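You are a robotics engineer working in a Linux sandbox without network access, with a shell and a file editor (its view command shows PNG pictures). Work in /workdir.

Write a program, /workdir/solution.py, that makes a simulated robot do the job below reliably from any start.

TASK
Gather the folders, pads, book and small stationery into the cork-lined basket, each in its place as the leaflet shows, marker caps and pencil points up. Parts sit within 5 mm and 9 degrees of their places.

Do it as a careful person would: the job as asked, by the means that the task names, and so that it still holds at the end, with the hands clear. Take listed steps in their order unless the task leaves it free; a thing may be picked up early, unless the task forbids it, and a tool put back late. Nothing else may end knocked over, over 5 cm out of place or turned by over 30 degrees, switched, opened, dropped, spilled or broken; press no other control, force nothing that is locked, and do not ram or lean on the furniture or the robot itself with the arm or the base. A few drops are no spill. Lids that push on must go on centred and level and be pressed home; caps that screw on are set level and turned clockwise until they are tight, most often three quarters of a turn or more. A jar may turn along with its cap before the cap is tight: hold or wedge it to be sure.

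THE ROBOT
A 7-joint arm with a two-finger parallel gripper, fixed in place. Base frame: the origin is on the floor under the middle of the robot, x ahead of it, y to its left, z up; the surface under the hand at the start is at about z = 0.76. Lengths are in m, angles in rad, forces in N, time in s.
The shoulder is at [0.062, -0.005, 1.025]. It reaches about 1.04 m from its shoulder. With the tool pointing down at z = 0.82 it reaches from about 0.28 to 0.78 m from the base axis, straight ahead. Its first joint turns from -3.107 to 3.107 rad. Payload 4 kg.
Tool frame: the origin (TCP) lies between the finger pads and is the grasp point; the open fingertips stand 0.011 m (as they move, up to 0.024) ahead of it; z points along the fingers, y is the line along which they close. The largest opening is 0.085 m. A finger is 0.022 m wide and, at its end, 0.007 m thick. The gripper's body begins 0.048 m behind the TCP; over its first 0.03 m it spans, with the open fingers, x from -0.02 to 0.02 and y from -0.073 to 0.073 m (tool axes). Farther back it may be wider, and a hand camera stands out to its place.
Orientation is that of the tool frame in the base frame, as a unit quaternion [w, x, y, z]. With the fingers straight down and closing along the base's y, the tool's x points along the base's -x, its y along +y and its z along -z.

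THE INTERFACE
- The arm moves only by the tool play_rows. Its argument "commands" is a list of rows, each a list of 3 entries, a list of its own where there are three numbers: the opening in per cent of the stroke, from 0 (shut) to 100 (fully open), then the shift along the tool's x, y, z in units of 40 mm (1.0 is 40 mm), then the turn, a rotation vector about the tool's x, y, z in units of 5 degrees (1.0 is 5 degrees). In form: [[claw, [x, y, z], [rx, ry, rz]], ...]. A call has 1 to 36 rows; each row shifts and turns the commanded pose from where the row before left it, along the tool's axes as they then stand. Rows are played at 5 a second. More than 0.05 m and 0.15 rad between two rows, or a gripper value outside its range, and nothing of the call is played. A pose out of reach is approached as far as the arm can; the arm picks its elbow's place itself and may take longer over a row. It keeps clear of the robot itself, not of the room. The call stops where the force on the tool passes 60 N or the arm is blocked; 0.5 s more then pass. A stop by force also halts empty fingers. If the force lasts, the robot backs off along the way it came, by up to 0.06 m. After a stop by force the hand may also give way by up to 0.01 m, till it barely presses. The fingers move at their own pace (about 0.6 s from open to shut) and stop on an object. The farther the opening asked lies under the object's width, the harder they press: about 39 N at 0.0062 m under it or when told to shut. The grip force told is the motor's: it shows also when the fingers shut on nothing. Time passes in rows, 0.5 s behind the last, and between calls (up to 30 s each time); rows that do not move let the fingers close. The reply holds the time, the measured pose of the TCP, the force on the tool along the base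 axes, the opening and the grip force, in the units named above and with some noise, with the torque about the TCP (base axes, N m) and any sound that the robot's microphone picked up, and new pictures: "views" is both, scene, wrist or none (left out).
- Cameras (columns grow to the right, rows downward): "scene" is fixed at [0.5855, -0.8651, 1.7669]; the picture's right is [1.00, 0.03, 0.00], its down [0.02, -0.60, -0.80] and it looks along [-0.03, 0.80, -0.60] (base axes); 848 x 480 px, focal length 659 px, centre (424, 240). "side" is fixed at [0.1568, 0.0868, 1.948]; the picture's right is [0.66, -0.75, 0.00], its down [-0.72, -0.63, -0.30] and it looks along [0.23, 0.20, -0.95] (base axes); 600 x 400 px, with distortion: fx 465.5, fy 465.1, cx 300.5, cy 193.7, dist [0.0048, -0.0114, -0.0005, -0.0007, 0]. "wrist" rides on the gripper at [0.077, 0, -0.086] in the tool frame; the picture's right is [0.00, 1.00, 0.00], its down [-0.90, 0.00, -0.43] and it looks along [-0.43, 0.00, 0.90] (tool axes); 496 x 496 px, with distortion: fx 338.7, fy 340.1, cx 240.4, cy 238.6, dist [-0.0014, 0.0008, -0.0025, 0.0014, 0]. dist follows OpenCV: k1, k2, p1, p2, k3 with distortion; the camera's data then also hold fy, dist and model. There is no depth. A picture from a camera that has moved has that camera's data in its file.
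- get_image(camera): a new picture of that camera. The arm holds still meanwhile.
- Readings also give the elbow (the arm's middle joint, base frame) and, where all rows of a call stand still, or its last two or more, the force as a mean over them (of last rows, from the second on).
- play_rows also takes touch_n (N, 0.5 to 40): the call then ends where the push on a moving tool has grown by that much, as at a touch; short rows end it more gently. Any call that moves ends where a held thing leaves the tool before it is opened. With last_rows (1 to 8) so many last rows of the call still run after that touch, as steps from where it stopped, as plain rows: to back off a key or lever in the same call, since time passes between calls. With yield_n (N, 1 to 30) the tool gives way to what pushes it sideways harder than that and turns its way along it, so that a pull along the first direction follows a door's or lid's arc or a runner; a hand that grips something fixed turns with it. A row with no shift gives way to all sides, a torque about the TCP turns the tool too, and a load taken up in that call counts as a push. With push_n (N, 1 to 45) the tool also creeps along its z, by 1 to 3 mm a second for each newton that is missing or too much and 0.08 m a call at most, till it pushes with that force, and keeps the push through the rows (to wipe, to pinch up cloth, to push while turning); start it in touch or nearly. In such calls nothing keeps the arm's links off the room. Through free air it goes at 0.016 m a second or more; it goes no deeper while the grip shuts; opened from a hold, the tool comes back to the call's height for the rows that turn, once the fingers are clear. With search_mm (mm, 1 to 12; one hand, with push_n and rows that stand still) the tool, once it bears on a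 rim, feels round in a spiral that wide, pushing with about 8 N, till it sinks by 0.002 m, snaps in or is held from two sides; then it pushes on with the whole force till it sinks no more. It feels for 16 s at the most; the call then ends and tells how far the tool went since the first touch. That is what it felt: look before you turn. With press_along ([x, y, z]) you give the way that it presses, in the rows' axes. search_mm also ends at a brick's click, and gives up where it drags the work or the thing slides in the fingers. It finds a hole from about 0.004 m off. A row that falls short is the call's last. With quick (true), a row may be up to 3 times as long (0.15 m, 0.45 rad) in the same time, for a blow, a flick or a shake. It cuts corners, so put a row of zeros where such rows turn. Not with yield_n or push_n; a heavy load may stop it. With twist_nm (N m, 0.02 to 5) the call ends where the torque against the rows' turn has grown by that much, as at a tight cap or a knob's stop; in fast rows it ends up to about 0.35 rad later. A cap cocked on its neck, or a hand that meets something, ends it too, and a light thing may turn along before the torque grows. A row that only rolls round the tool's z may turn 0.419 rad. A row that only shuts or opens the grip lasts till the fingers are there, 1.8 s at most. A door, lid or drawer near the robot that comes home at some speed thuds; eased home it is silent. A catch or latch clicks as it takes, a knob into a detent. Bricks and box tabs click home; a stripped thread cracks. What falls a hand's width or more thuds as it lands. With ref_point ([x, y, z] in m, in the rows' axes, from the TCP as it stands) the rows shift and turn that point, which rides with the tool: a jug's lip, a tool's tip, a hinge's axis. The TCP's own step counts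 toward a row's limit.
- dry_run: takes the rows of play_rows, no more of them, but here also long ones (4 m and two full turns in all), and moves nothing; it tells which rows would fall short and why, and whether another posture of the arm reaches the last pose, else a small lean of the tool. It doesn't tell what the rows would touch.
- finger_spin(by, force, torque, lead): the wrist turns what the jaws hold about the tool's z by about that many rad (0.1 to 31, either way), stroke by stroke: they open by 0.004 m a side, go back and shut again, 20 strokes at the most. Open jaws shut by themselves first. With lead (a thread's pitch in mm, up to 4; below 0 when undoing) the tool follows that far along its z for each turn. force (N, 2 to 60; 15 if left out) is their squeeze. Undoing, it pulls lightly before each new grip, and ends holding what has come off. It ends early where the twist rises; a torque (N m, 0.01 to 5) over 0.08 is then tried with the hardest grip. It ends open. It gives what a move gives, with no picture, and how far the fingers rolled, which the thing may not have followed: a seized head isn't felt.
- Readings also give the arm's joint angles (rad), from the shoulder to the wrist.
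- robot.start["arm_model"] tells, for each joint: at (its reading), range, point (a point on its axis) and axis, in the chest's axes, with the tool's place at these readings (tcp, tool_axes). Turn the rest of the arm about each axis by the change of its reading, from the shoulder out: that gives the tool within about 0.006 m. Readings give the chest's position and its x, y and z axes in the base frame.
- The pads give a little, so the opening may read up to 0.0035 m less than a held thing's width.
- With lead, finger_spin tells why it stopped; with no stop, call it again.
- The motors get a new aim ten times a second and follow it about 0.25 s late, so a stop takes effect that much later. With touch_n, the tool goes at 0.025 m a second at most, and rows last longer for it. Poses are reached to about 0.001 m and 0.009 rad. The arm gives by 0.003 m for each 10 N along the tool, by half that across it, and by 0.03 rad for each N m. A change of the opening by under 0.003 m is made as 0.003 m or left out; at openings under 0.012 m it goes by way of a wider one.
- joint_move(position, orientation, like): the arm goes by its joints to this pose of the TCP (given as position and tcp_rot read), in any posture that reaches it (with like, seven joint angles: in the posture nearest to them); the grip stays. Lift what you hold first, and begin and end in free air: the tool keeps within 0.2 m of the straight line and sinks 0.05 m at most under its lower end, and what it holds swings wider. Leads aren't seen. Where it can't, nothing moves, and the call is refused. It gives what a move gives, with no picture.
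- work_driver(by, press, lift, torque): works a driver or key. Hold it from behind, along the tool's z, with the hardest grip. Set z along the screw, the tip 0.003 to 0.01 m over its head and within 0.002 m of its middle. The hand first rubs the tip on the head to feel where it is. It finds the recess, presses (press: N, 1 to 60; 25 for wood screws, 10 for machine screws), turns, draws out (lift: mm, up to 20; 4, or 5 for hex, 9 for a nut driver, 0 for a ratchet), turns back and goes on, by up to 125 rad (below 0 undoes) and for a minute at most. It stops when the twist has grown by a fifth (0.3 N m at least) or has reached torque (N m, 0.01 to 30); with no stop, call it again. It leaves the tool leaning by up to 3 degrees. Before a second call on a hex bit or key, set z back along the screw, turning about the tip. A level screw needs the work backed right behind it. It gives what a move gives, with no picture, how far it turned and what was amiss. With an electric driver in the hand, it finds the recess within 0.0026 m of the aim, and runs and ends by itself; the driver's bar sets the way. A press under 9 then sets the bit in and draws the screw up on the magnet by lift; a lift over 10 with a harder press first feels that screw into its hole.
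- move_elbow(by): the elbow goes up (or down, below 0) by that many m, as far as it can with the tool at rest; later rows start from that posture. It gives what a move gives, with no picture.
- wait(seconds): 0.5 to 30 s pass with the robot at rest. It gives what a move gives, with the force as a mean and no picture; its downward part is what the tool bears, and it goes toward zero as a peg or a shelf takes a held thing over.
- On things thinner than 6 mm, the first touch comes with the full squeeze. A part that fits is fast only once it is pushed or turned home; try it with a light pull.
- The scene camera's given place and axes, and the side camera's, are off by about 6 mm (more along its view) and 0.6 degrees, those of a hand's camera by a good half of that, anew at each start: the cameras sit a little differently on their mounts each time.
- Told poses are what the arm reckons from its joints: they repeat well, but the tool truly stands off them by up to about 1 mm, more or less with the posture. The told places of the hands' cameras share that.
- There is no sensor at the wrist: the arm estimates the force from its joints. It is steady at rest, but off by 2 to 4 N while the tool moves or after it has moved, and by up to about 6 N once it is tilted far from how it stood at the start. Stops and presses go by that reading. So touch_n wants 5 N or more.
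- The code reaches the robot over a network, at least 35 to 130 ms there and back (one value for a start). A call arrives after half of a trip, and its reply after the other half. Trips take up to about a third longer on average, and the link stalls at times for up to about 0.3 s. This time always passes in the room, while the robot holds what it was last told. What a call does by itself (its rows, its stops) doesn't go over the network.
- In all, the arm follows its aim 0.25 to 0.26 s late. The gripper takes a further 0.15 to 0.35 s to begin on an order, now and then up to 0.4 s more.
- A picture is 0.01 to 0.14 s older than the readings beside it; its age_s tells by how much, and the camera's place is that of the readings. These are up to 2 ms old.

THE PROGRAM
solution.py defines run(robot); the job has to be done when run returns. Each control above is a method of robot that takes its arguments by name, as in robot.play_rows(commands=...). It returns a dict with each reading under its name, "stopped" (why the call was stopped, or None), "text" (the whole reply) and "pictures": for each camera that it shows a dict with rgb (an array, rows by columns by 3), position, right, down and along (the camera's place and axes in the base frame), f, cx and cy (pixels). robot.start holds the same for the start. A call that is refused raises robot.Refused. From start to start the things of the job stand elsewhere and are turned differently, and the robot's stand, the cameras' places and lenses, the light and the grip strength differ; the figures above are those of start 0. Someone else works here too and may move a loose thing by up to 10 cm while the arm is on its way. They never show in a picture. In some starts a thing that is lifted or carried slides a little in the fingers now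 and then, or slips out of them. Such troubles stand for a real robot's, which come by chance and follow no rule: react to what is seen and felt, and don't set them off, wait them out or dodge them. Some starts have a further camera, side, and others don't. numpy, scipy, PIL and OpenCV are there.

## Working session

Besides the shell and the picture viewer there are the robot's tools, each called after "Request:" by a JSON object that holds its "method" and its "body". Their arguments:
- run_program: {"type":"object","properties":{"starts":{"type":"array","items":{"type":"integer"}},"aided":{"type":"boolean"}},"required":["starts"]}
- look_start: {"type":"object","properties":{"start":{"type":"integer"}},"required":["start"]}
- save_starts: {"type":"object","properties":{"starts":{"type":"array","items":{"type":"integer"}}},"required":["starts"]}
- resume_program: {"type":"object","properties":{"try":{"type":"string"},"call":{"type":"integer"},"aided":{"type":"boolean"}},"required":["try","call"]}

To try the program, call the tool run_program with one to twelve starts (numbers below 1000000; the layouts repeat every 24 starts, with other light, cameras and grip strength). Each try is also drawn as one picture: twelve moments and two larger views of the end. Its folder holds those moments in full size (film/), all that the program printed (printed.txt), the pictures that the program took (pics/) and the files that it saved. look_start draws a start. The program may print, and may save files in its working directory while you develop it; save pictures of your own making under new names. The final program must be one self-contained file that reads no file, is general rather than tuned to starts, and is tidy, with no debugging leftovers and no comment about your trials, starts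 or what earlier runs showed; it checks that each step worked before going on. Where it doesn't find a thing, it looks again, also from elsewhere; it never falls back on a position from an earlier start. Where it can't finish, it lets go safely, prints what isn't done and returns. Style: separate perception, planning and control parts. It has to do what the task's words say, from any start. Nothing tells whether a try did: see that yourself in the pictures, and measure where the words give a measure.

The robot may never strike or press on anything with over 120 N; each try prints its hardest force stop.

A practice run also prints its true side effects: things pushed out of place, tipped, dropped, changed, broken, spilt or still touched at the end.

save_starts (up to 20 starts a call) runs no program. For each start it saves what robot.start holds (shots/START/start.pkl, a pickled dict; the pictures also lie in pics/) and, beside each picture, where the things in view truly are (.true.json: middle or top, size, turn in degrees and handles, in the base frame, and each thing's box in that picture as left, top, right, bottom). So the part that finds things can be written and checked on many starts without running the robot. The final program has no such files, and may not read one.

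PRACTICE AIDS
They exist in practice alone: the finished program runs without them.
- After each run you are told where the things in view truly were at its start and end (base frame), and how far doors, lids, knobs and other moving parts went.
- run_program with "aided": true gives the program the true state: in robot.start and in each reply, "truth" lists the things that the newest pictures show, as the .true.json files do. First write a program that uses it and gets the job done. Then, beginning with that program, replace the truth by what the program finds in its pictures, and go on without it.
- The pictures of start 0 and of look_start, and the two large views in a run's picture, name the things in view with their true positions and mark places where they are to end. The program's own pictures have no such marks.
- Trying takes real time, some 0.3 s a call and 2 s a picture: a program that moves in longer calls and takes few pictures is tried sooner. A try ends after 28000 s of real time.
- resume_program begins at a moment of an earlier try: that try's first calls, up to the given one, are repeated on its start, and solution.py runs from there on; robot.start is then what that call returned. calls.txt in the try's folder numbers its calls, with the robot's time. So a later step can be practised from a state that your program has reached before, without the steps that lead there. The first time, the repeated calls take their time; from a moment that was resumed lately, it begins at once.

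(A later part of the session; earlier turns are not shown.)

View /workdir/runs/031_start132/film.png

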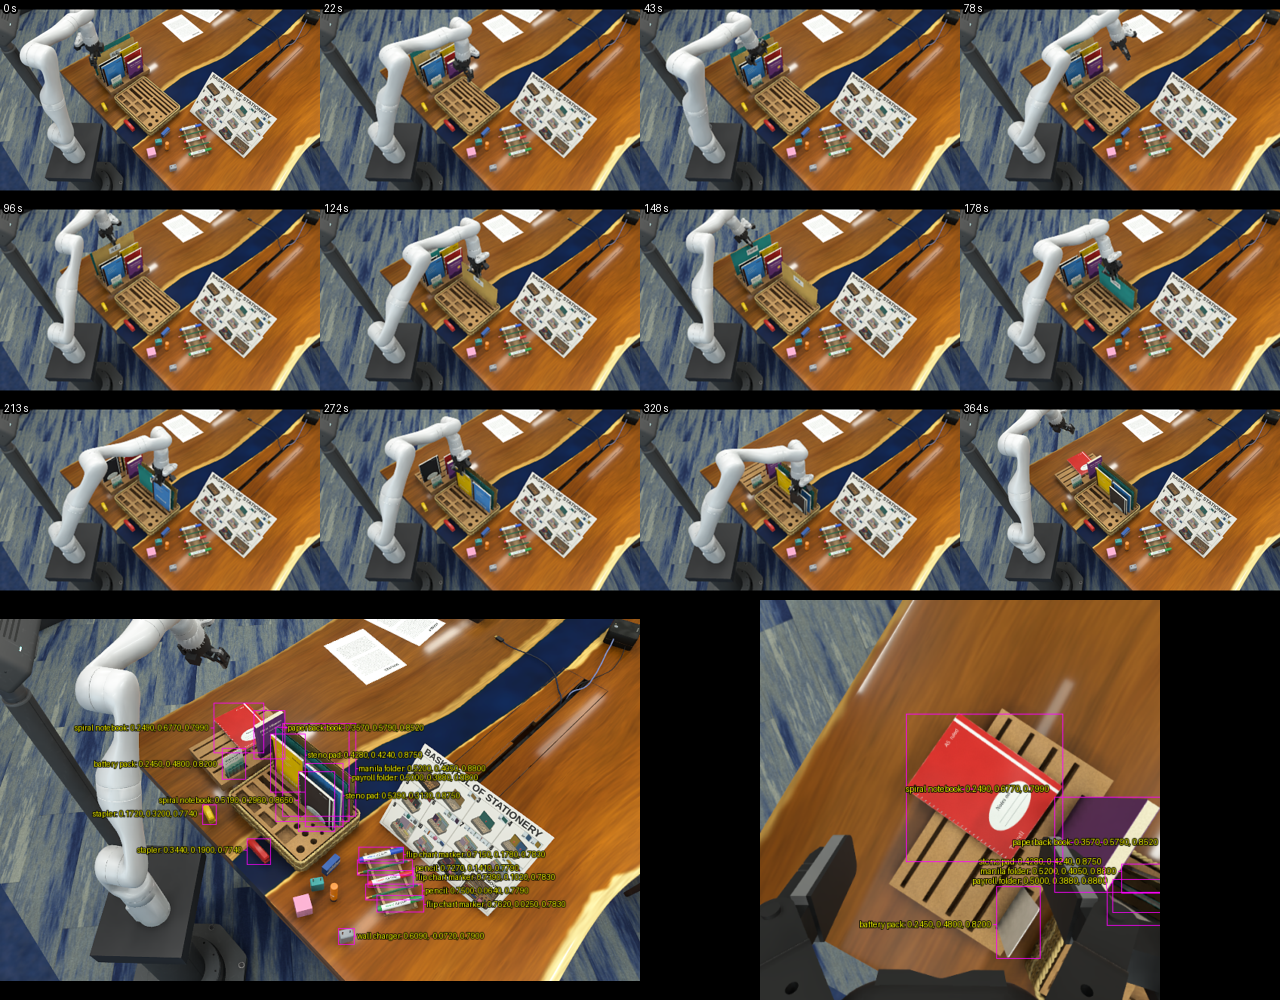

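```bash
cd /workdir && cat dev/src/g_scout.py dev/src/h_handler.py
```

```text
class Scout:
    """Goes looking for things and notes them in the scene."""

    SURVEY = [(-0.38, 0.02), (-0.12, -0.18), (0.17, -0.18), (0.44, -0.15), (0.38, 0.1)]  # in the basket's frame
    WIDER_SURVEY = [(-0.35, -0.2), (0.6, -0.05), (0.3, -0.3), (-0.45, 0.2), (0.05, 0.25), (0.0, -0.3)]
    ASIDE = [(0.06, 0.06, 0), (-0.06, -0.06, 0), (0.1, -0.1, 0), (-0.1, 0.1, 0)]

    def __init__(self, pilot, scene):
        self.pilot, self.scene = pilot, scene

    def find_basket(self):
        for azimuth in np.array([20, -20, 55, 0, 40, -50, 85]) * DEG:
            centre = rot(Z * azimuth) @ X * 0.55 + Z * CORK_TOP
            views = self.pilot.view_of(centre, 0.5)
            found = search_basket(self.scene, views, centre, 0.25) if views else None
            if found and found.holds(0.75, 200) and self.calibrate(views, found.frame):
                return
        raise Trouble("the basket was not found")

    def calibrate(self, views, basket):
        """Learns the camera's mount and colour cast from views round the basket."""
        middle = basket[:3, 3]
        azimuth = np.arctan2(middle[1], middle[0])
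        for roll in np.array([-90, 0, 90]) * DEG:
            tool = pose((*middle[:2], TABLE + 0.31), rot(Z * (azimuth + roll)) @ TOOL_DOWN)
            if any(self.pilot.ways(tool)):
                self.pilot.go(tool)
                views.append(self.pilot.look())
        views += self.pilot.view_of(middle, 0.4, azimuth + np.pi, 35)
        mount, found = calibrate(self.scene, views, basket)
        trace("calibrate", mount=np.r_[mount[:3, 3], rotvec(mount)] * 1000, fit=found)  #DEV
        if found.holds(0.75):
            self.pilot.mount, self.pilot.gains = mount, colour_gains(views, found.frame)
            self.scene.at["basket"] = found.frame
        return found.holds(0.75)

    def survey(self, wanted):
        """Looks over the table, and farther afield if need be, until the wanted things are all found."""
        scene, views = self.scene, []
        for spots in [self.SURVEY] + [[spot] for spot in self.WIDER_SURVEY]:
            for spot in spots:
                views += self.pilot.view_of(carry(scene.at["basket"], (*spot, 0)), 0.45)
            wanted = [thing for thing in wanted if not (views and self.find(thing, views))]
            if not wanted:
                break
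        return not wanted

    def find(self, thing, views):
        """Searches views of the table for a thing, and tells whether it was found."""
        scene, basket = self.scene, self.scene.at["basket"]
        if thing == "leaflet":
            found = search_leaflet(views, carry(basket, (0.35, 0.2, 0)), 0.25, yaws_from(basket, -50, 50, 3))
            good, parts = found.holds(0.55), []
        elif thing in FIXTURES:
            centre = carry(basket, X * (-0.36 if thing == "rack" else 0.34))
            parts = [part for part in STEPS if part.holder == thing]
            found = search_holder(thing, parts, facing(views, centre), centre, 0.25, yaws_from(basket, 30, 150, 2))
            good = found.holds(0.4)
        else:
            found = search_part(scene, thing, views, carry(basket, (0.1, -0.1, 0)), 0.55)
            good, parts = found.holds(0.4, 40), []
        trace(_nm(thing), fit=found)  #DEV
        if good:
            scene.at.update({thing: found.frame} | {part: found.frame @ part.home for part in parts})
        return good

    def find_again(self, part):
        """Looks for a part round where it was last known: in its pocket, in its holder, then anywhere."""
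        scene = self.scene
        spots = carry(scene.at["basket"], [(*spot, 0) for spot in self.SURVEY + self.WIDER_SURVEY])
        if part in scene.at:
            centre = carry(scene.at[part], part.middle)
            if np.linalg.norm((centre - scene.seat(part)[:3, 3])[:2]) < 0.025 and self.inspect(part):
                scene.placed.add(part)
                return
            if self.look_round(part, centre, self.ASIDE):
                return
            spots = sorted(spots, key=lambda spot: np.linalg.norm(spot - centre))
        if part.kind == "small" and self.survey([part]):
            return
        if part.kind == "flat" or not any(self.look_round(part, spot, self.ASIDE[:2]) for spot in spots):
            raise Lost("it was not found")

    def look_round(self, part, centre, asides):
        """Takes more and more views about a point till the part is found, and tells whether it was."""
        views = []
        for aside in asides:
            views += self.pilot.view_of(centre + aside, 0.36)
            if len(views) > 1 and (self.find_in_holder(part, views) or self.find_loose(part, views, centre)):
                return True
        return False

    def find_in_holder(self, part, views):
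        scene, holder = self.scene, self.scene.holder(part)
        if holder is None:
            return False
        frame, members = scene.at[holder], scene.members(holder)
        found = search_holder(holder, members, views, frame[:3, 3], 0.15, yaws_from(frame, -50, 50, 2))
        trace(holder, fit=found, was=frame)  #DEV
        if found.holds(0.38, 50) and found.support > fit_holder(holder, members, views, [frame]).support + 0.12:
            scene.move(holder, found.frame)
        leans = (0, 2, -2, 4, -4) if holder == "rack" else (0,)
        found = best_of(track_part(scene, part, views, X * lean * DEG) for lean in leans)
        trace(part.name, fit=found, was=scene.at[part])  #DEV
        if found.holds(0.45):
            scene.at[part] = found.frame
        return found.holds(0.45)

    def find_loose(self, part, views, centre):
        for view in views:
            view.leave_out(self.scene.doubles(part))
        found = search_dropped(self.scene, part, views, centre)
        trace(part.name, fit=found, was=self.scene.at.get(part))  #DEV
        if found.holds(0.5, 40):
            self.scene.at[part] = found.frame
        return found.holds(0.5, 40)

    def orient(self, part):
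        """Looks at a stapler from the side, where hinge and jaw differ most. Tells whether it was seen."""
        scene, frame, views, found = self.scene, self.scene.at[part], [], None
        outer = np.sign(frame[:3, 1] @ (frame - scene.at["basket"])[:3, 3])
        for side, aside in itertools.product((outer, -outer), (0, 40)):
            views += self.pilot.view_of(carry(frame, part.middle), 0.24, yaw_of(frame) + side * (90 + aside) * DEG, 45)
            if views:
                other, found = sorted((track_part(scene, part, views, Z * spin) for spin in (0, np.pi)), key=Fit.merit)
                trace("orient", fit=found, other=other.support, was=frame)  #DEV
                if found.count >= 40 and (found.support < 0.3 or found.support > other.support + 0.15):
                    break
        if found and found.holds(0.5):
            scene.at[part] = found.frame
        return found is None or found.holds(0.5)

    def sees_basket(self):
        """Tells whether the basket is about where it was, for all that the camera shows from here."""
        scene = self.scene
        found = track_basket(scene, [self.pilot.look()])
        trace("basket", fit=found, was=scene.at["basket"])  #DEV
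        if found.count < 100:
            return True
        if found.support < 0.45 or max(np.divide(gap(found.frame, scene.at["basket"]), (4 * MM, 1.5 * DEG))) > 1:
            return False
        scene.move("basket", between(scene.at["basket"], found.frame, found.count / (found.count + 900)))
        return True

    def find_basket_again(self):
        """Looks for the basket round where it was, and returns how far it has moved."""
        scene, basket, views = self.scene, self.scene.at["basket"], []
        for aside in ((0.06, -0.08, 0), (-0.06, -0.08, 0), (0.15, 0, 0), (-0.15, 0, 0)):
            views += self.pilot.view_of(carry(basket, aside), 0.48)
            if len(views) > 1:
                found = search_basket(scene, views, basket[:3, 3], 0.15, yaws_from(basket, -50, 50, 2))
                trace("basket", fit=found, was=basket)  #DEV
                if found.holds(0.7, 80):
                    scene.move("basket", shifted(found.frame, Z * (basket[2, 3] - found.frame[2, 3])))
                    return gap(basket, scene.at["basket"])[0]
        raise Trouble("the basket was not found again")

    def view_from_front(self, target, distance, aside, tilt):
        return self.pilot.view_of(target, distance, yaw_of(self.scene.at["basket"]) + (90 + aside) * DEG, -tilt)

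    def overview(self):
        points = carry(self.scene.at["basket"], [(x, -0.02, 0.06) for x in (-0.07, 0.07)])
        return [view for point in points for view in self.view_from_front(point, 0.34, 0, 10)]

    def inspect(self, part):
        """Looks closely at a part's pocket, and tells whether the part is in it."""
        scene, views = self.scene, []
        top = carry(scene.seat(part), Z * part.size[2])
        for aside, tilt in ((35, 20), (-35, 20), (0, 0)):
            views += self.view_from_front(top, 0.26, aside, tilt)
            if len(views) > 1:
                found = track_seated(scene, part, views)
                trace("inspect", fit=found, part=part.name, lean=scene.at["basket"][:3, :3].T @ scene.lean(part, found.frame) * 1000)  #DEV
                if shows_seated(part, found):
                    aslant = part in PENCILS or scene.leans(part, found.frame)
                    scene.at[part] = found.frame if aslant else scene.seat(part)
                    return True
        return False


class Handler:
    """Takes the parts up and sets them down, checking each step."""

    NEAR = 0.035  # from where the last look is taken before a grasp

    def __init__(self, pilot, scout):
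        self.pilot, self.scout = pilot, scout
        self.arm, self.planner, self.scene = pilot.arm, pilot.planner, scout.scene
        self.plan = None

    def fetch(self, part, sure):
        """Takes a part up. When it has only just been found, a poor sight of it is no reason to stop."""
        if part in STAPLERS and self.scene.at[part][2, 2] > 0.9 and not self.scout.orient(part) and not sure:
            raise Trouble("it is not where it was")
        if not any(self.approach(part, sure) for _ in range(3)):
            raise Trouble("it does not stay where it is seen")
        tool = self.scene.at[part] @ self.plan.take.tool
        gripped = self.reach(tool) and self.arm.grip(self.plan.grasp.width)
        if not (gripped and self.lift(part, tool)):
            self.arm.set_opening(self.plan.grasp.wide)
            self.pilot.load = self.pilot.hold = None
            self.arm.glide([tool @ pose(-Z * STAND_OFF)], Arm.GENTLE)
            raise Trouble("it binds in the rack" if gripped else "the fingers did not get hold of it")

    def approach(self, part, sure):
        """Brings the open hand close to a part, looking on the way. Tells whether the plan still stands."""
        arm, scene = self.arm, self.scene
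        self.plan = plan = self.planner.choose(part, arm.aim, arm.joints, arm.opening)
        if plan is None:
            raise Trouble("there is no way to take it")
        trace("plan", cost=plan.cost, final=plan.spot.final, short=(plan.spot.frame[2, 3] + part.depth) * 1000, lean=np.degrees(np.arccos(min(1, plan.spot.frame[2, 2]))))  #DEV
        stand_off = scene.at[part] @ plan.take.tool @ pose(-Z * STAND_OFF)
        self.pilot.go(stand_off, plan.grasp.wide)
        for near in (False, True):
            blocked = near and arm.feel([(scene.at[part] @ plan.take.tool @ pose(-Z * self.NEAR), 6 * MM)])
            found = track_part(scene, part, [self.pilot.look()])
            trace("near" if near else "track", fit=found, was=scene.at[part])  #DEV
            seen = found.holds(0.33)
            moved = seen and max(np.divide(gap(found.frame, scene.at[part]), (8 * MM, 8 * DEG))) > 1
            if blocked or (not sure and (not seen or (moved and part.holder))):
                arm.glide([stand_off], Arm.GENTLE)
                raise Trouble("it is not where it was")
            if seen:
                scene.at[part] = found.frame
            if moved:
                arm.glide([stand_off], Arm.GENTLE)
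                return False
        arm.glide([scene.at[part] @ plan.take.tool @ pose(-Z * self.NEAR)], Arm.GENTLE)
        return True

    def reach(self, tool):
        """Puts the open fingers round the part, and tells whether they got there."""
        arm, short = self.arm, self.plan.grasp.short
        if arm.feel([(tool, 3 * MM)]):
            return False
        if short:
            arm.feel([(tool @ pose(Z * (short + 4 * MM)), 0.7 * MM)], 6)
            trace("NOTE reach", beyond=((inverse(tool) @ arm.tool)[2, 3] - short) * 1000)  #DEV
            arm.glide([tool @ pose(Z * min((inverse(tool) @ arm.tool)[2, 3], short + 1.5 * MM))], Arm.CREEP)
        return True

    def lift(self, part, tool):
        """Lifts the gripped part and tells whether it came free; one that binds in the rack is lowered again."""
        arm, take, width = self.arm, self.plan.take, self.arm.opening
        trace("grip", width=self.arm.opening * 1000, want=self.plan.grasp.width * 1000)  #DEV
        self.pilot.load, self.pilot.hold = part, inverse(self.plan.grasp.tool)
        fault("lift", self, part)  #DEV
        if self.scene.holder(part) != "rack":
            arm.glide([shifted(tool, Z * take.lift)], Arm.GENTLE)
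            return True
        tool = squared(self.scene.at[part]) @ take.tool
        arm.glide([tool], Arm.GENTLE)
        binds = arm.feel([(shifted(tool, Z * take.lift), 3 * MM)]) or arm.opening > width + MM
        if binds:
            arm.feel([(tool, 2 * MM)], 2 * TOUCH)
        return not binds

    def hover(self, lowered=0.0):
        return self.planner.hover(self.plan.spot, self.pilot.hold, lowered)

    def deliver(self, part):
        """Takes the held part to the planned spot and lets it go there."""
        if not self.plan.spot.final:
            self.set_down(part)
            return
        hovers = self.bring(part)
        if part.kind == "flat":
            inserted = (hovers and self.insert()) or any(self.square_up(part) and self.insert() for _ in range(3))
        else:
            inserted = hovers and any(self.insert(aside) for aside in self.feelers())
        if not inserted:
            raise Trouble("it does not go into its pocket")
        self.scene.put_in(part)
        self.let_go()

    def bring(self, part):
        """Brings the held part over its pocket, looking out for the basket. Tells whether it hangs free there."""
        for sure in (False, True):
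            self.pilot.go_over(self.hover())
            if self.scout.sees_basket() or sure:
                free = self.descend()
                if self.scout.sees_basket() or sure:
                    return free
            trace("NOTE basket doubted")  #DEV
            self.scout.find_basket_again()
            self.choose_spot(part, seatings(part))

    def descend(self):
        """Lowers the held part to over its spot. Tells whether it hangs free; not if it has slid far in the fingers."""
        free = self.pilot.lower(self.hover())
        if not free and self.arm.aim[2, 3] > self.hover()[2, 3] + 0.04:
            raise Trouble("the way down was not free")
        return free

    def choose_spot(self, part, spots):
        spot = self.planner.best_spot(self.plan.grasp, spots, self.planner.obstacles(without=[part]))
        if spot is None:
            raise Trouble("there is no way to set it down")
        self.plan.spot = spot

    def feelers(self):
        """Offsets at which to try a pocket; most lie along the pads, where the part may have slid."""
        across = unit(self.hover()[:3, 1] * [1, 1, 0])
        along = np.cross(across, Z)
        steps = [(0, 0), (2, 0), (-2, 0), (0, 1.5), (0, -1.5), (4.5, 0), (-4.5, 0)]
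        return [(a * along + b * across) * MM for a, b in steps]

    def insert(self, aside=0 * Z):
        """Lowers the held part into its pocket and tells whether it went in; if not, it is lifted again."""
        arm, over = self.arm, shifted(self.hover(), aside)
        depth = self.plan.spot.rise - HOVER - 0.3 * MM

        def sunk_by(length):
            return shifted(self.hover(HOVER + length), aside)

        def sunk():
            return ((over - arm.tool) @ self.pilot.hold)[2, 3] - HOVER

        arm.glide([over], Arm.GENTLE)
        fault("insert", self, self.pilot.load)  #DEV
        stopped = arm.feel([(sunk_by(-5 * MM), 3 * MM), (sunk_by(3 * MM), MM), (sunk_by(depth), 2 * MM)])
        if stopped and 8 * MM < sunk() < depth - 3 * MM:
            arm.shift(Z * 1.5 * MM)
            stopped = arm.feel([(sunk_by(depth), 1.5 * MM)])
        trace("insert", aside=aside * 1000, sunk=sunk() * 1000, of=depth * 1000, stopped=stopped)  #DEV
        if stopped and sunk() < max(3 * MM, depth - 0.012):
            arm.glide([over], Arm.GENTLE)
            return False
        return True

    def square_up(self, part):
        """Stands a folder or pad that has slid in the fingers on the cork, sights its end and takes it afresh.

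        Tells whether there was room for that.
        """
        arm, pilot, grasp = self.arm, self.pilot, self.plan.grasp
        standing, sighting = self.planner.standing(part, grasp)
        if standing is None:
            return False
        tool = standing @ grasp.tool
        arm.shift(Z * 0.012)
        arm.glide([shifted(tool, Z * (arm.aim[2, 3] - tool[2, 3]))], Arm.GENTLE)
        arm.feel([(tool, 1.5 * MM)], 2 * TOUCH)
        trace("stand", short=(arm.tool[2, 3] - tool[2, 3]) * 1000)  #DEV
        self.regrip([shifted(tool, Z * 0.5 * MM), standing @ sighting.tool])
        slide = slide_of(part, pilot.look(at_load=True), standing)
        trace("NOTE squared", slide=slide * 1000)  #DEV
        self.regrip([standing @ pose(X * slide) @ grasp.tool])
        arm.shift(Z * HOVER)
        return True

    def regrip(self, path):
        """Slides the fingers along a standing part, which they keep from falling, and shuts them again."""
        self.arm.set_opening(self.plan.grasp.ajar)
        self.arm.glide(path, Arm.GENTLE)
        if not self.arm.grip(self.plan.grasp.width):
            raise Trouble("the fingers did not get hold of it")

    def set_down(self, part):
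        """Puts the held part down at the planned spot outside the basket."""
        self.pilot.go_over(self.hover())
        self.descend()
        self.arm.feel([(self.hover(self.plan.spot.rise), 1.5 * MM)], 6)
        self.scene.at[part] = self.scene.at["basket"] @ self.plan.spot.frame
        self.let_go()

    def put_aside(self, part):
        self.choose_spot(part, self.planner.parkings(part))
        self.set_down(part)

    def let_go(self):
        """Opens the fingers and backs the hand away; straight up where the joints allow no other way."""
        arm, grasp, spot = self.arm, self.plan.grasp, self.plan.spot
        arm.set_opening(grasp.ajar)
        self.pilot.load = self.pilot.hold = None
        try:
            arm.glide([arm.aim @ inverse(spot.withdrawn(grasp, 0)) @ spot.withdrawn(grasp, RETREAT)], Arm.GENTLE)
        except OutOfReach:
            arm.shift(Z * RETREAT)

    def note_drop(self, part):
        """After a slip: notes where the part should have come down, and takes the hand away."""
        scene, fallen = self.scene, self.arm.tool @ self.pilot.hold
        if part in PENS or np.linalg.norm((fallen - scene.at[part])[:2, 3]) > 0.03:
            scene.at[part] = shifted(fallen, Z * (TABLE - Boxes(part.bodies).lowest(fallen)))
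        self.let_go()

    def abandon(self, part):
        """Frees the hand of a part that cannot be stowed: on a clear spot, or else straight down."""
        try:
            self.put_aside(part)
        except Trouble:
            if self.arm.holding:
                self.arm.feel([(shifted(self.arm.aim, Z * (TABLE - self.arm.aim[2, 3])), 3 * MM)], 6)
            if self.pilot.load:
                self.note_drop(part)

    def straighten(self, part, attempt):
        """Sets a leaning part upright by drawing its top along under a fingertip."""
        arm, nudge = self.arm, self.planner.nudge(part, attempt)
        if nudge is None:
            raise Trouble("there is no way to set it upright")
        touch, drags = nudge
        self.pilot.go(shifted(touch, Z * 0.025), NARROW)
        met = arm.feel([(shifted(touch, Z * 7 * MM), 4 * MM), (shifted(touch, -Z * 4 * MM), 0.7 * MM)], 6)
        trace("NOTE nudge", part=part.name, met=met, at=(arm.tool[2, 3] - touch[2, 3]) * 1000)  #DEV
        if met:
            arm.shift(-Z * 2.5 * MM, Arm.CREEP)
        arm.glide([shifted(arm.aim, drag) for drag in drags], Arm.CREEP)
        arm.shift(Z * 8 * MM, Arm.CREEP)
        arm.shift(Z * 0.02)
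```

View /workdir/runs/031_start137/film.png

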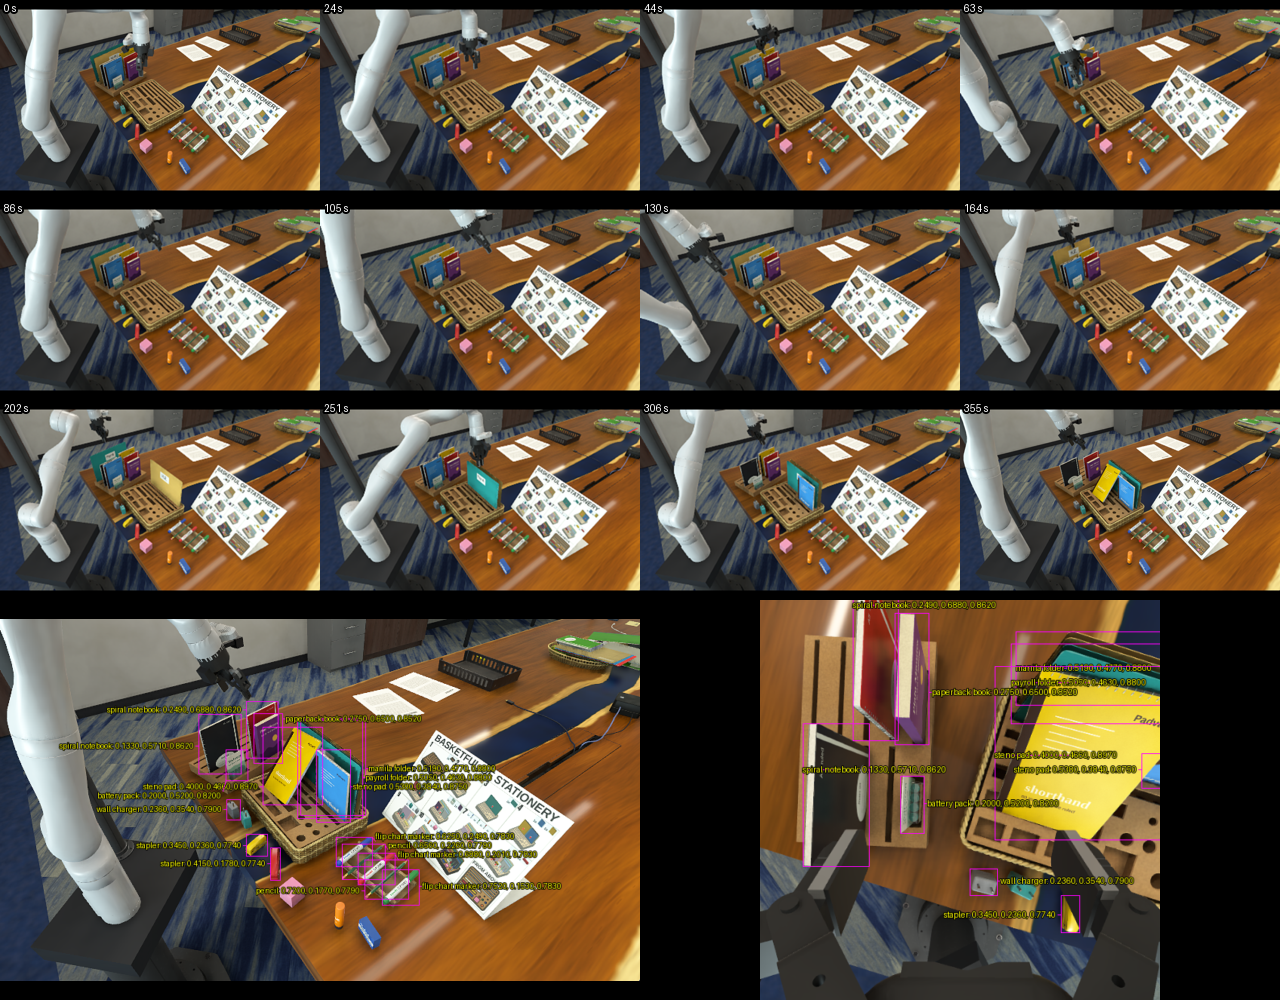

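View /workdir/runs/031_start140/film.png

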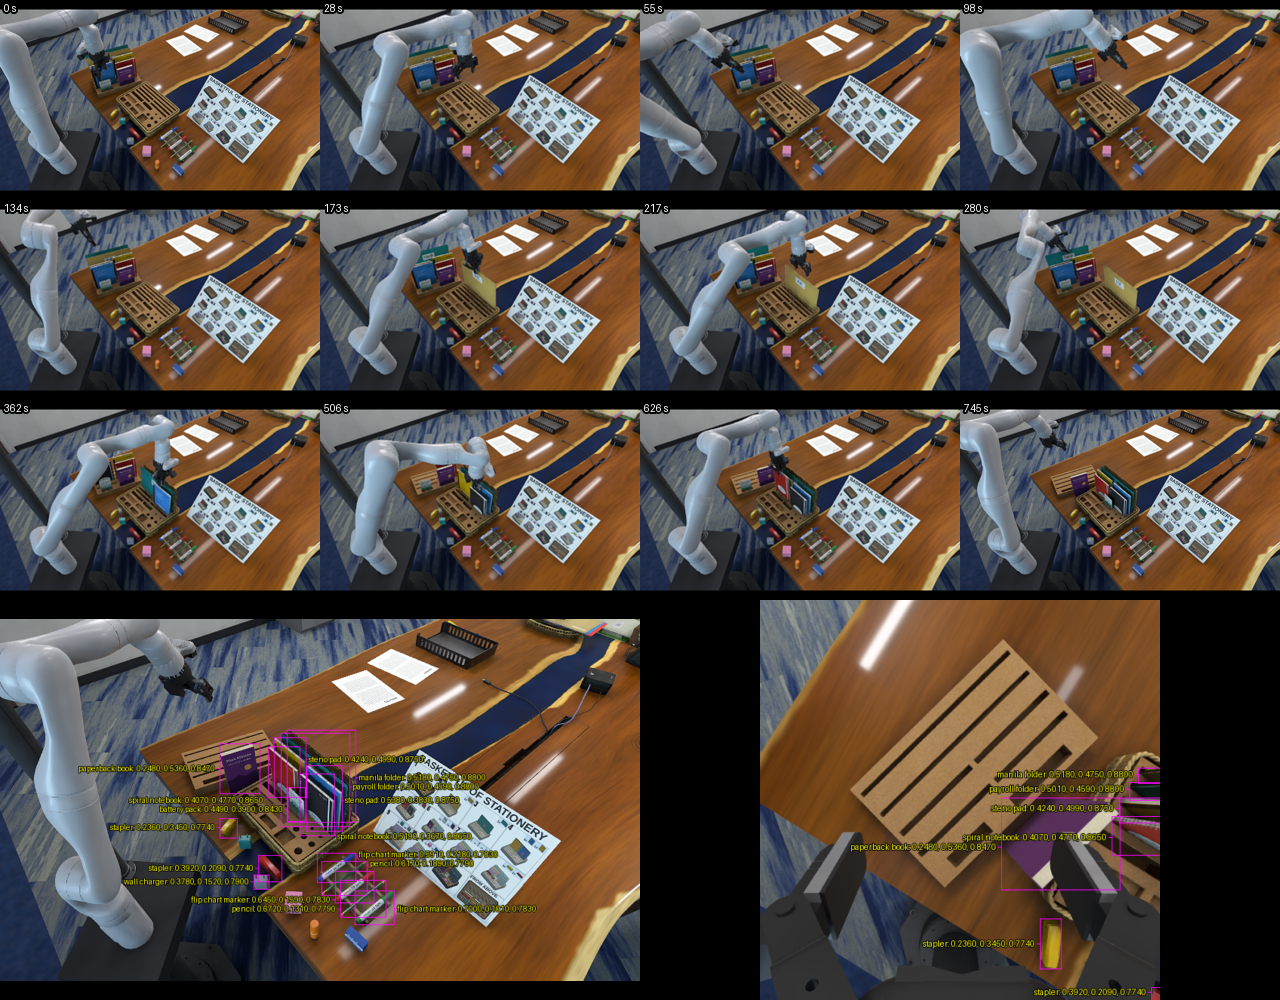

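```bash
cd /workdir && cat dev/src/c2_things.py; tail -42 runs/031_start137/calls.txt | tr '\n' ';'; echo; tail -32 runs/031_start140/calls.txt | tr '\n' ';'
```

```text
# ======================================================================================
# The things of the job
# ======================================================================================

TABLE = 0.76
CORK_TOP = TABLE + 0.0565
CORK = np.array([0, 0, 332.1, 241.6]) * MM
PAPERS = np.array([297, 211]) * MM  # in a folder


@dataclass(eq=False)
class Part:
    """A thing that goes into the basket.

    Its frame has the origin under its foot, x along its width, y away from its front and z up, as it stands
    in the basket. The basket's frame lies in the middle of the cork's top: x to the right, y to the back.
    """

    name: str
    size: np.ndarray
    shape: Shape
    mouth: np.ndarray  # middle, then width and breadth, or diameter
    depth: float
    kind: str
    home: np.ndarray = None  # where it stands in the rack or lies on the pen rest
    turns: int = 1  # in how many turns about z it looks the same
    bodies: list = field(default_factory=list)

    def __post_init__(self):
        self.size, self.mouth, self.depth = np.array(self.size) * MM, np.array(self.mouth) * MM, self.depth * MM
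        self.bodies = self.bodies or [Box(pose(Z * self.size[2] / 2), self.size)]
        for body in self.bodies:
            body.name = self.name

    @property
    def seat(self):
        return pose((*self.mouth[:2], -self.depth))

    @property
    def middle(self):
        return Z * self.size[2] / 2

    @property
    def holder(self):
        return {"flat": "rack", "pack": "rack", "pen": "pen rest"}.get(self.kind)


def in_rack(x, y, lean=0.0):
    return pose(np.array([x, y, 5]) * MM, rot(X * -lean * DEG))


def on_rest(place, length, height):
    """Pens lie side by side along the rest's y, pointing along its x."""
    return pose(np.array([-length / 2, place, height]) * MM, rot(Y * 90 * DEG))


def folder(name, colour, v, y):
    shape = Shape(block(colour, 305, 6, (0, 225)))
    return Part(name, (305, 6, 225), shape, (0, v, 311.5, 9), 48.5, "flat", in_rack(0, y, 2))


def pad(name, colour, size, mouth, home, depth=48.5):
    width, thickness, height = size
    top = block("white", width, thickness, (height - 0.2, height))
    cover = block(colour, width, (-thickness / 2 - 0.1, -thickness / 2), (0, height - 0.1))
    return Part(name, size, Shape(top, cover), mouth, depth, "flat", in_rack(*home))


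def marker(colour, u, place):
    shape = Shape(rod(colour, (0, 12), (2.5, 15), (12, 16.2)), rod("white", (12, 16.2), (96.3, 16.2)),
                  rod(colour, (96.3, 16.4), (130, 16.4), (134, 15), (136, 12)))
    return Part(f"{colour} marker", (16, 16, 136), shape, (u, -45.8, 18.9), 38.5, "pen", on_rest(place, 136, 23), 0)


def pencil(name, u, place):
    shape = Shape(rod("eraser", (0, 5), (1, 6), (5, 6)), rod("glossy green", (18.3, 7), (156.5, 7)),
                  rod("wood", (156.5, 6.6), (170, 1.6)))
    return Part(name, (7.4, 7.4, 175), shape, (u, -7.8, 10.9), 43.5, "pen", on_rest(place, 175, 19), 0)


def stapler(colour, length, u, width):
    end = length / 2
    profile = [(-end, 11, 0), (-end, 11, 4), (end - 3, 11, 0), (end - 3, 11, 4), (1 - end, 8.2, 19.5),
               (-0.69 * end, 10.9, 22.5), (0.22 * end, 7.5, 28.5), (0.81 * end, 6.1, 29.8), (end - 0.5, 6.9, 24),
               (end - 7.3, 11, 23.5), (end, 6.2, 14.6)]
    shape = Shape(Piece(colour, [(x, side * y, z) for x, y, z in profile for side in (-1, 1)]))
    return Part(f"{colour} stapler", (length, 22, 29), shape, (u, -50.6, width, 26.3), 9.5, "small")


def charger(colour, u):
    shape = Shape(block(colour, 37.8, 23.6, (0, 42.5), bevel=1.7))
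    bodies = [Box.spanning((-0.019, 0.019), (-0.012, 0.012), (0, 0.042)),
              Box.spanning((-0.012, 0.012), (-0.002, 0.002), (0.042, 0.061))]
    return Part(f"{colour} charger", (38, 24, 42), shape, (u, -94.7, 42.1, 28.1), 14.5, "small", turns=2, bodies=bodies)


def battery_pack():
    shape = Shape(block("card", 75, (7.5, 8.3), (0, 110), bevel=0.3))
    bodies = [Box.spanning((-0.0375, 0.0375), (0.0075, 0.0085), (0, 0.11)),
              Box.spanning((-0.031, 0.031), (-0.0085, 0.0075), (0, 0.055))]
    return Part("battery pack", (75, 17, 110), shape, (12.1, -6.8, 79.8, 20.7), 28.5, "pack", in_rack(-90, -130),
                bodies=bodies)


def glue_stick():
    shape = Shape(rod("black", (0, 20.6), (11.4, 20.6)), rod("orange", (11.4, 21.3), (84.5, 21.3), (85.5, 19.3)))
    return Part("glue stick", (21, 21, 85.5), shape, (135.1, -91.8, 23.8), 28.5, "small", turns=0)


def cuboid(name, colour, size, mouth, turns):
    return Part(name, size, Shape(block(colour, size[0], size[1], (0, size[2]))), mouth, 14.5, "small", turns=turns)


STEPS = [  # in the leaflet's order
    folder("manila folder", "manila", 103.2, -4),
    folder("payroll folder", "dull teal", 78.2, 38),
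    pad("blue steno pad", "sky", (146, 8, 214), (80, 52.2, 151.6, 11.5), (-80, -87.5)),
    pad("yellow steno pad", "yellow", (146, 8, 214), (-80, 52.2, 151.6, 11.5), (80, -46)),
    pad("black notebook", "black", (142, 8, 195), (80, 25.2, 147.7, 11.6), (-80, -46)),
    pad("red notebook", "red", (142, 8, 195), (-80, 25.2, 147.7, 11.6), (79.3, -88.3)),
    battery_pack(),
    pad("book", "purple", (110, 16, 175), (-97.9, -6.8, 115.7, 19.7), (59.5, -129.7), 43.5),
    pencil("left pencil", 98.1, 40),
    pencil("right pencil", 138.1, -40),
    marker("red", 68.1, 0),
    marker("green", 105.1, -80),
    marker("blue", 142.1, 80),
    stapler("yellow", 66, -7.8, 71.2),
    stapler("red", 92, -107.7, 97.3),
    charger("teal", -79.8),
    charger("grey", -134.8),
    glue_stick(),
    cuboid("pink cube", "pink", (45, 45, 41.6), (66.1, -88.7, 49, 49), 4),
    cuboid("staple box", "blue", (60, 20, 38), (-11.8, -94.6, 64.2, 24), 2),
]


def pockets(parts, borders=()):
    return Pattern(*([part.mouth for part in parts if len(part.mouth) == n] for n in (4, 3)), borders)


BASKET = pockets(STEPS, [CORK])
RACKED = [part for part in STEPS if part.kind in ("flat", "pack")]
FOLDERS = [part for part in STEPS if part.name.endswith("folder")]
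STAPLERS = [part for part in STEPS if part.kind == "small" and part.turns == 1]
PENS = [part for part in STEPS if part.kind == "pen"]
PENCILS = [part for part in PENS if part.name.endswith("pencil")]
LEAFLET_LEAN = turn(X * -30 * DEG)
LEAFLET = Assembly([(Shape(block("paper", 420, (0, 1), (0, 300))), LEAFLET_LEAN)])


def solid(name, x, y, z):
    return Box.spanning(*np.array([x, y, z]) * MM, name)


FIXTURES = {
    "basket": [solid("cork", (-178, 178), (-133, 133), (-56, 0))]
    + [solid("rim", (-181, 181), (side * 123, side * 136), (-56, 4)) for side in (-1, 1)]
    + [solid("rim", (side * 168, side * 181), (-136, 136), (-56, 4)) for side in (-1, 1)],
    "rack": [solid("rack", (-168, 168), (-157, 67), (0, 35))],
    "pen rest": [solid("pen rest", (-46, 46), (-102, 102), (0, 6))]
    + [solid("rail", (side * 36, side * 45), (-102, 102), (0, 24)) for side in (-1, 1)],
    "leaflet": [solid("leaflet", (-215, 215), (-5, 10), (0, 305)).at(LEAFLET_LEAN),
                solid("leaflet", (-215, 215), (150, 260), (0, 250))],
}


96 260.9 s get_image;97 262.3 s play_rows;98 265.5 s play_rows;99 267.1 s play_rows;100 268.4 s play_rows;101 272.2 s play_rows;102 274.8 s play_rows;103 278.9 s joint_move;104 279.0 s get_image;105 284.8 s play_rows;106 284.8 s get_image;107 286.3 s play_rows;108 293.1 s play_rows;109 294.6 s play_rows;110 297.4 s play_rows;111 297.4 s get_image;112 305.6 s joint_move;113 306.8 s play_rows;114 306.9 s get_image;115 309.4 s play_rows;116 309.4 s get_image;117 310.9 s play_rows;118 314.1 s play_rows;119 315.6 s play_rows;120 317.0 s play_rows;121 320.8 s play_rows;122 323.8 s play_rows;123 328.9 s joint_move;124 328.9 s get_image;125 335.1 s play_rows;126 336.5 s play_rows;127 339.3 s play_rows;128 342.6 s joint_move;129 345.8 s joint_move;130 347.8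 s play_rows;131 347.9 s get_image;132 349.8 s joint_move;133 349.9 s get_image;134 352.5 s joint_move;135 352.6 s get_image;136 355.1 s joint_move;137 355.2 s get_image;
263 681.4 s play_rows;264 687.1 s play_rows;265 688.6 s play_rows;266 691.4 s play_rows;267 691.6 s get_image;268 695.9 s play_rows;269 699.7 s joint_move;270 703.3 s joint_move;271 704.8 s play_rows;272 707.7 s play_rows;273 707.8 s get_image;274 710.3 s play_rows;275 710.5 s get_image;276 712.0 s play_rows;277 715.2 s play_rows;278 716.9 s play_rows;279 718.3 s play_rows;280 722.1 s play_rows;281 724.6 s play_rows;282 726.1 s play_rows;283 728.9 s play_rows;284 731.2 s joint_move;285 733.4 s joint_move;286 735.4 s play_rows;287 735.6 s get_image;288 737.7 s joint_move;289 737.9 s get_image;290 740.7 s joint_move;291 740.9 s get_image;292 742.9 s joint_move;293 744.9 s joint_move;294 745.0 s get_image;
```

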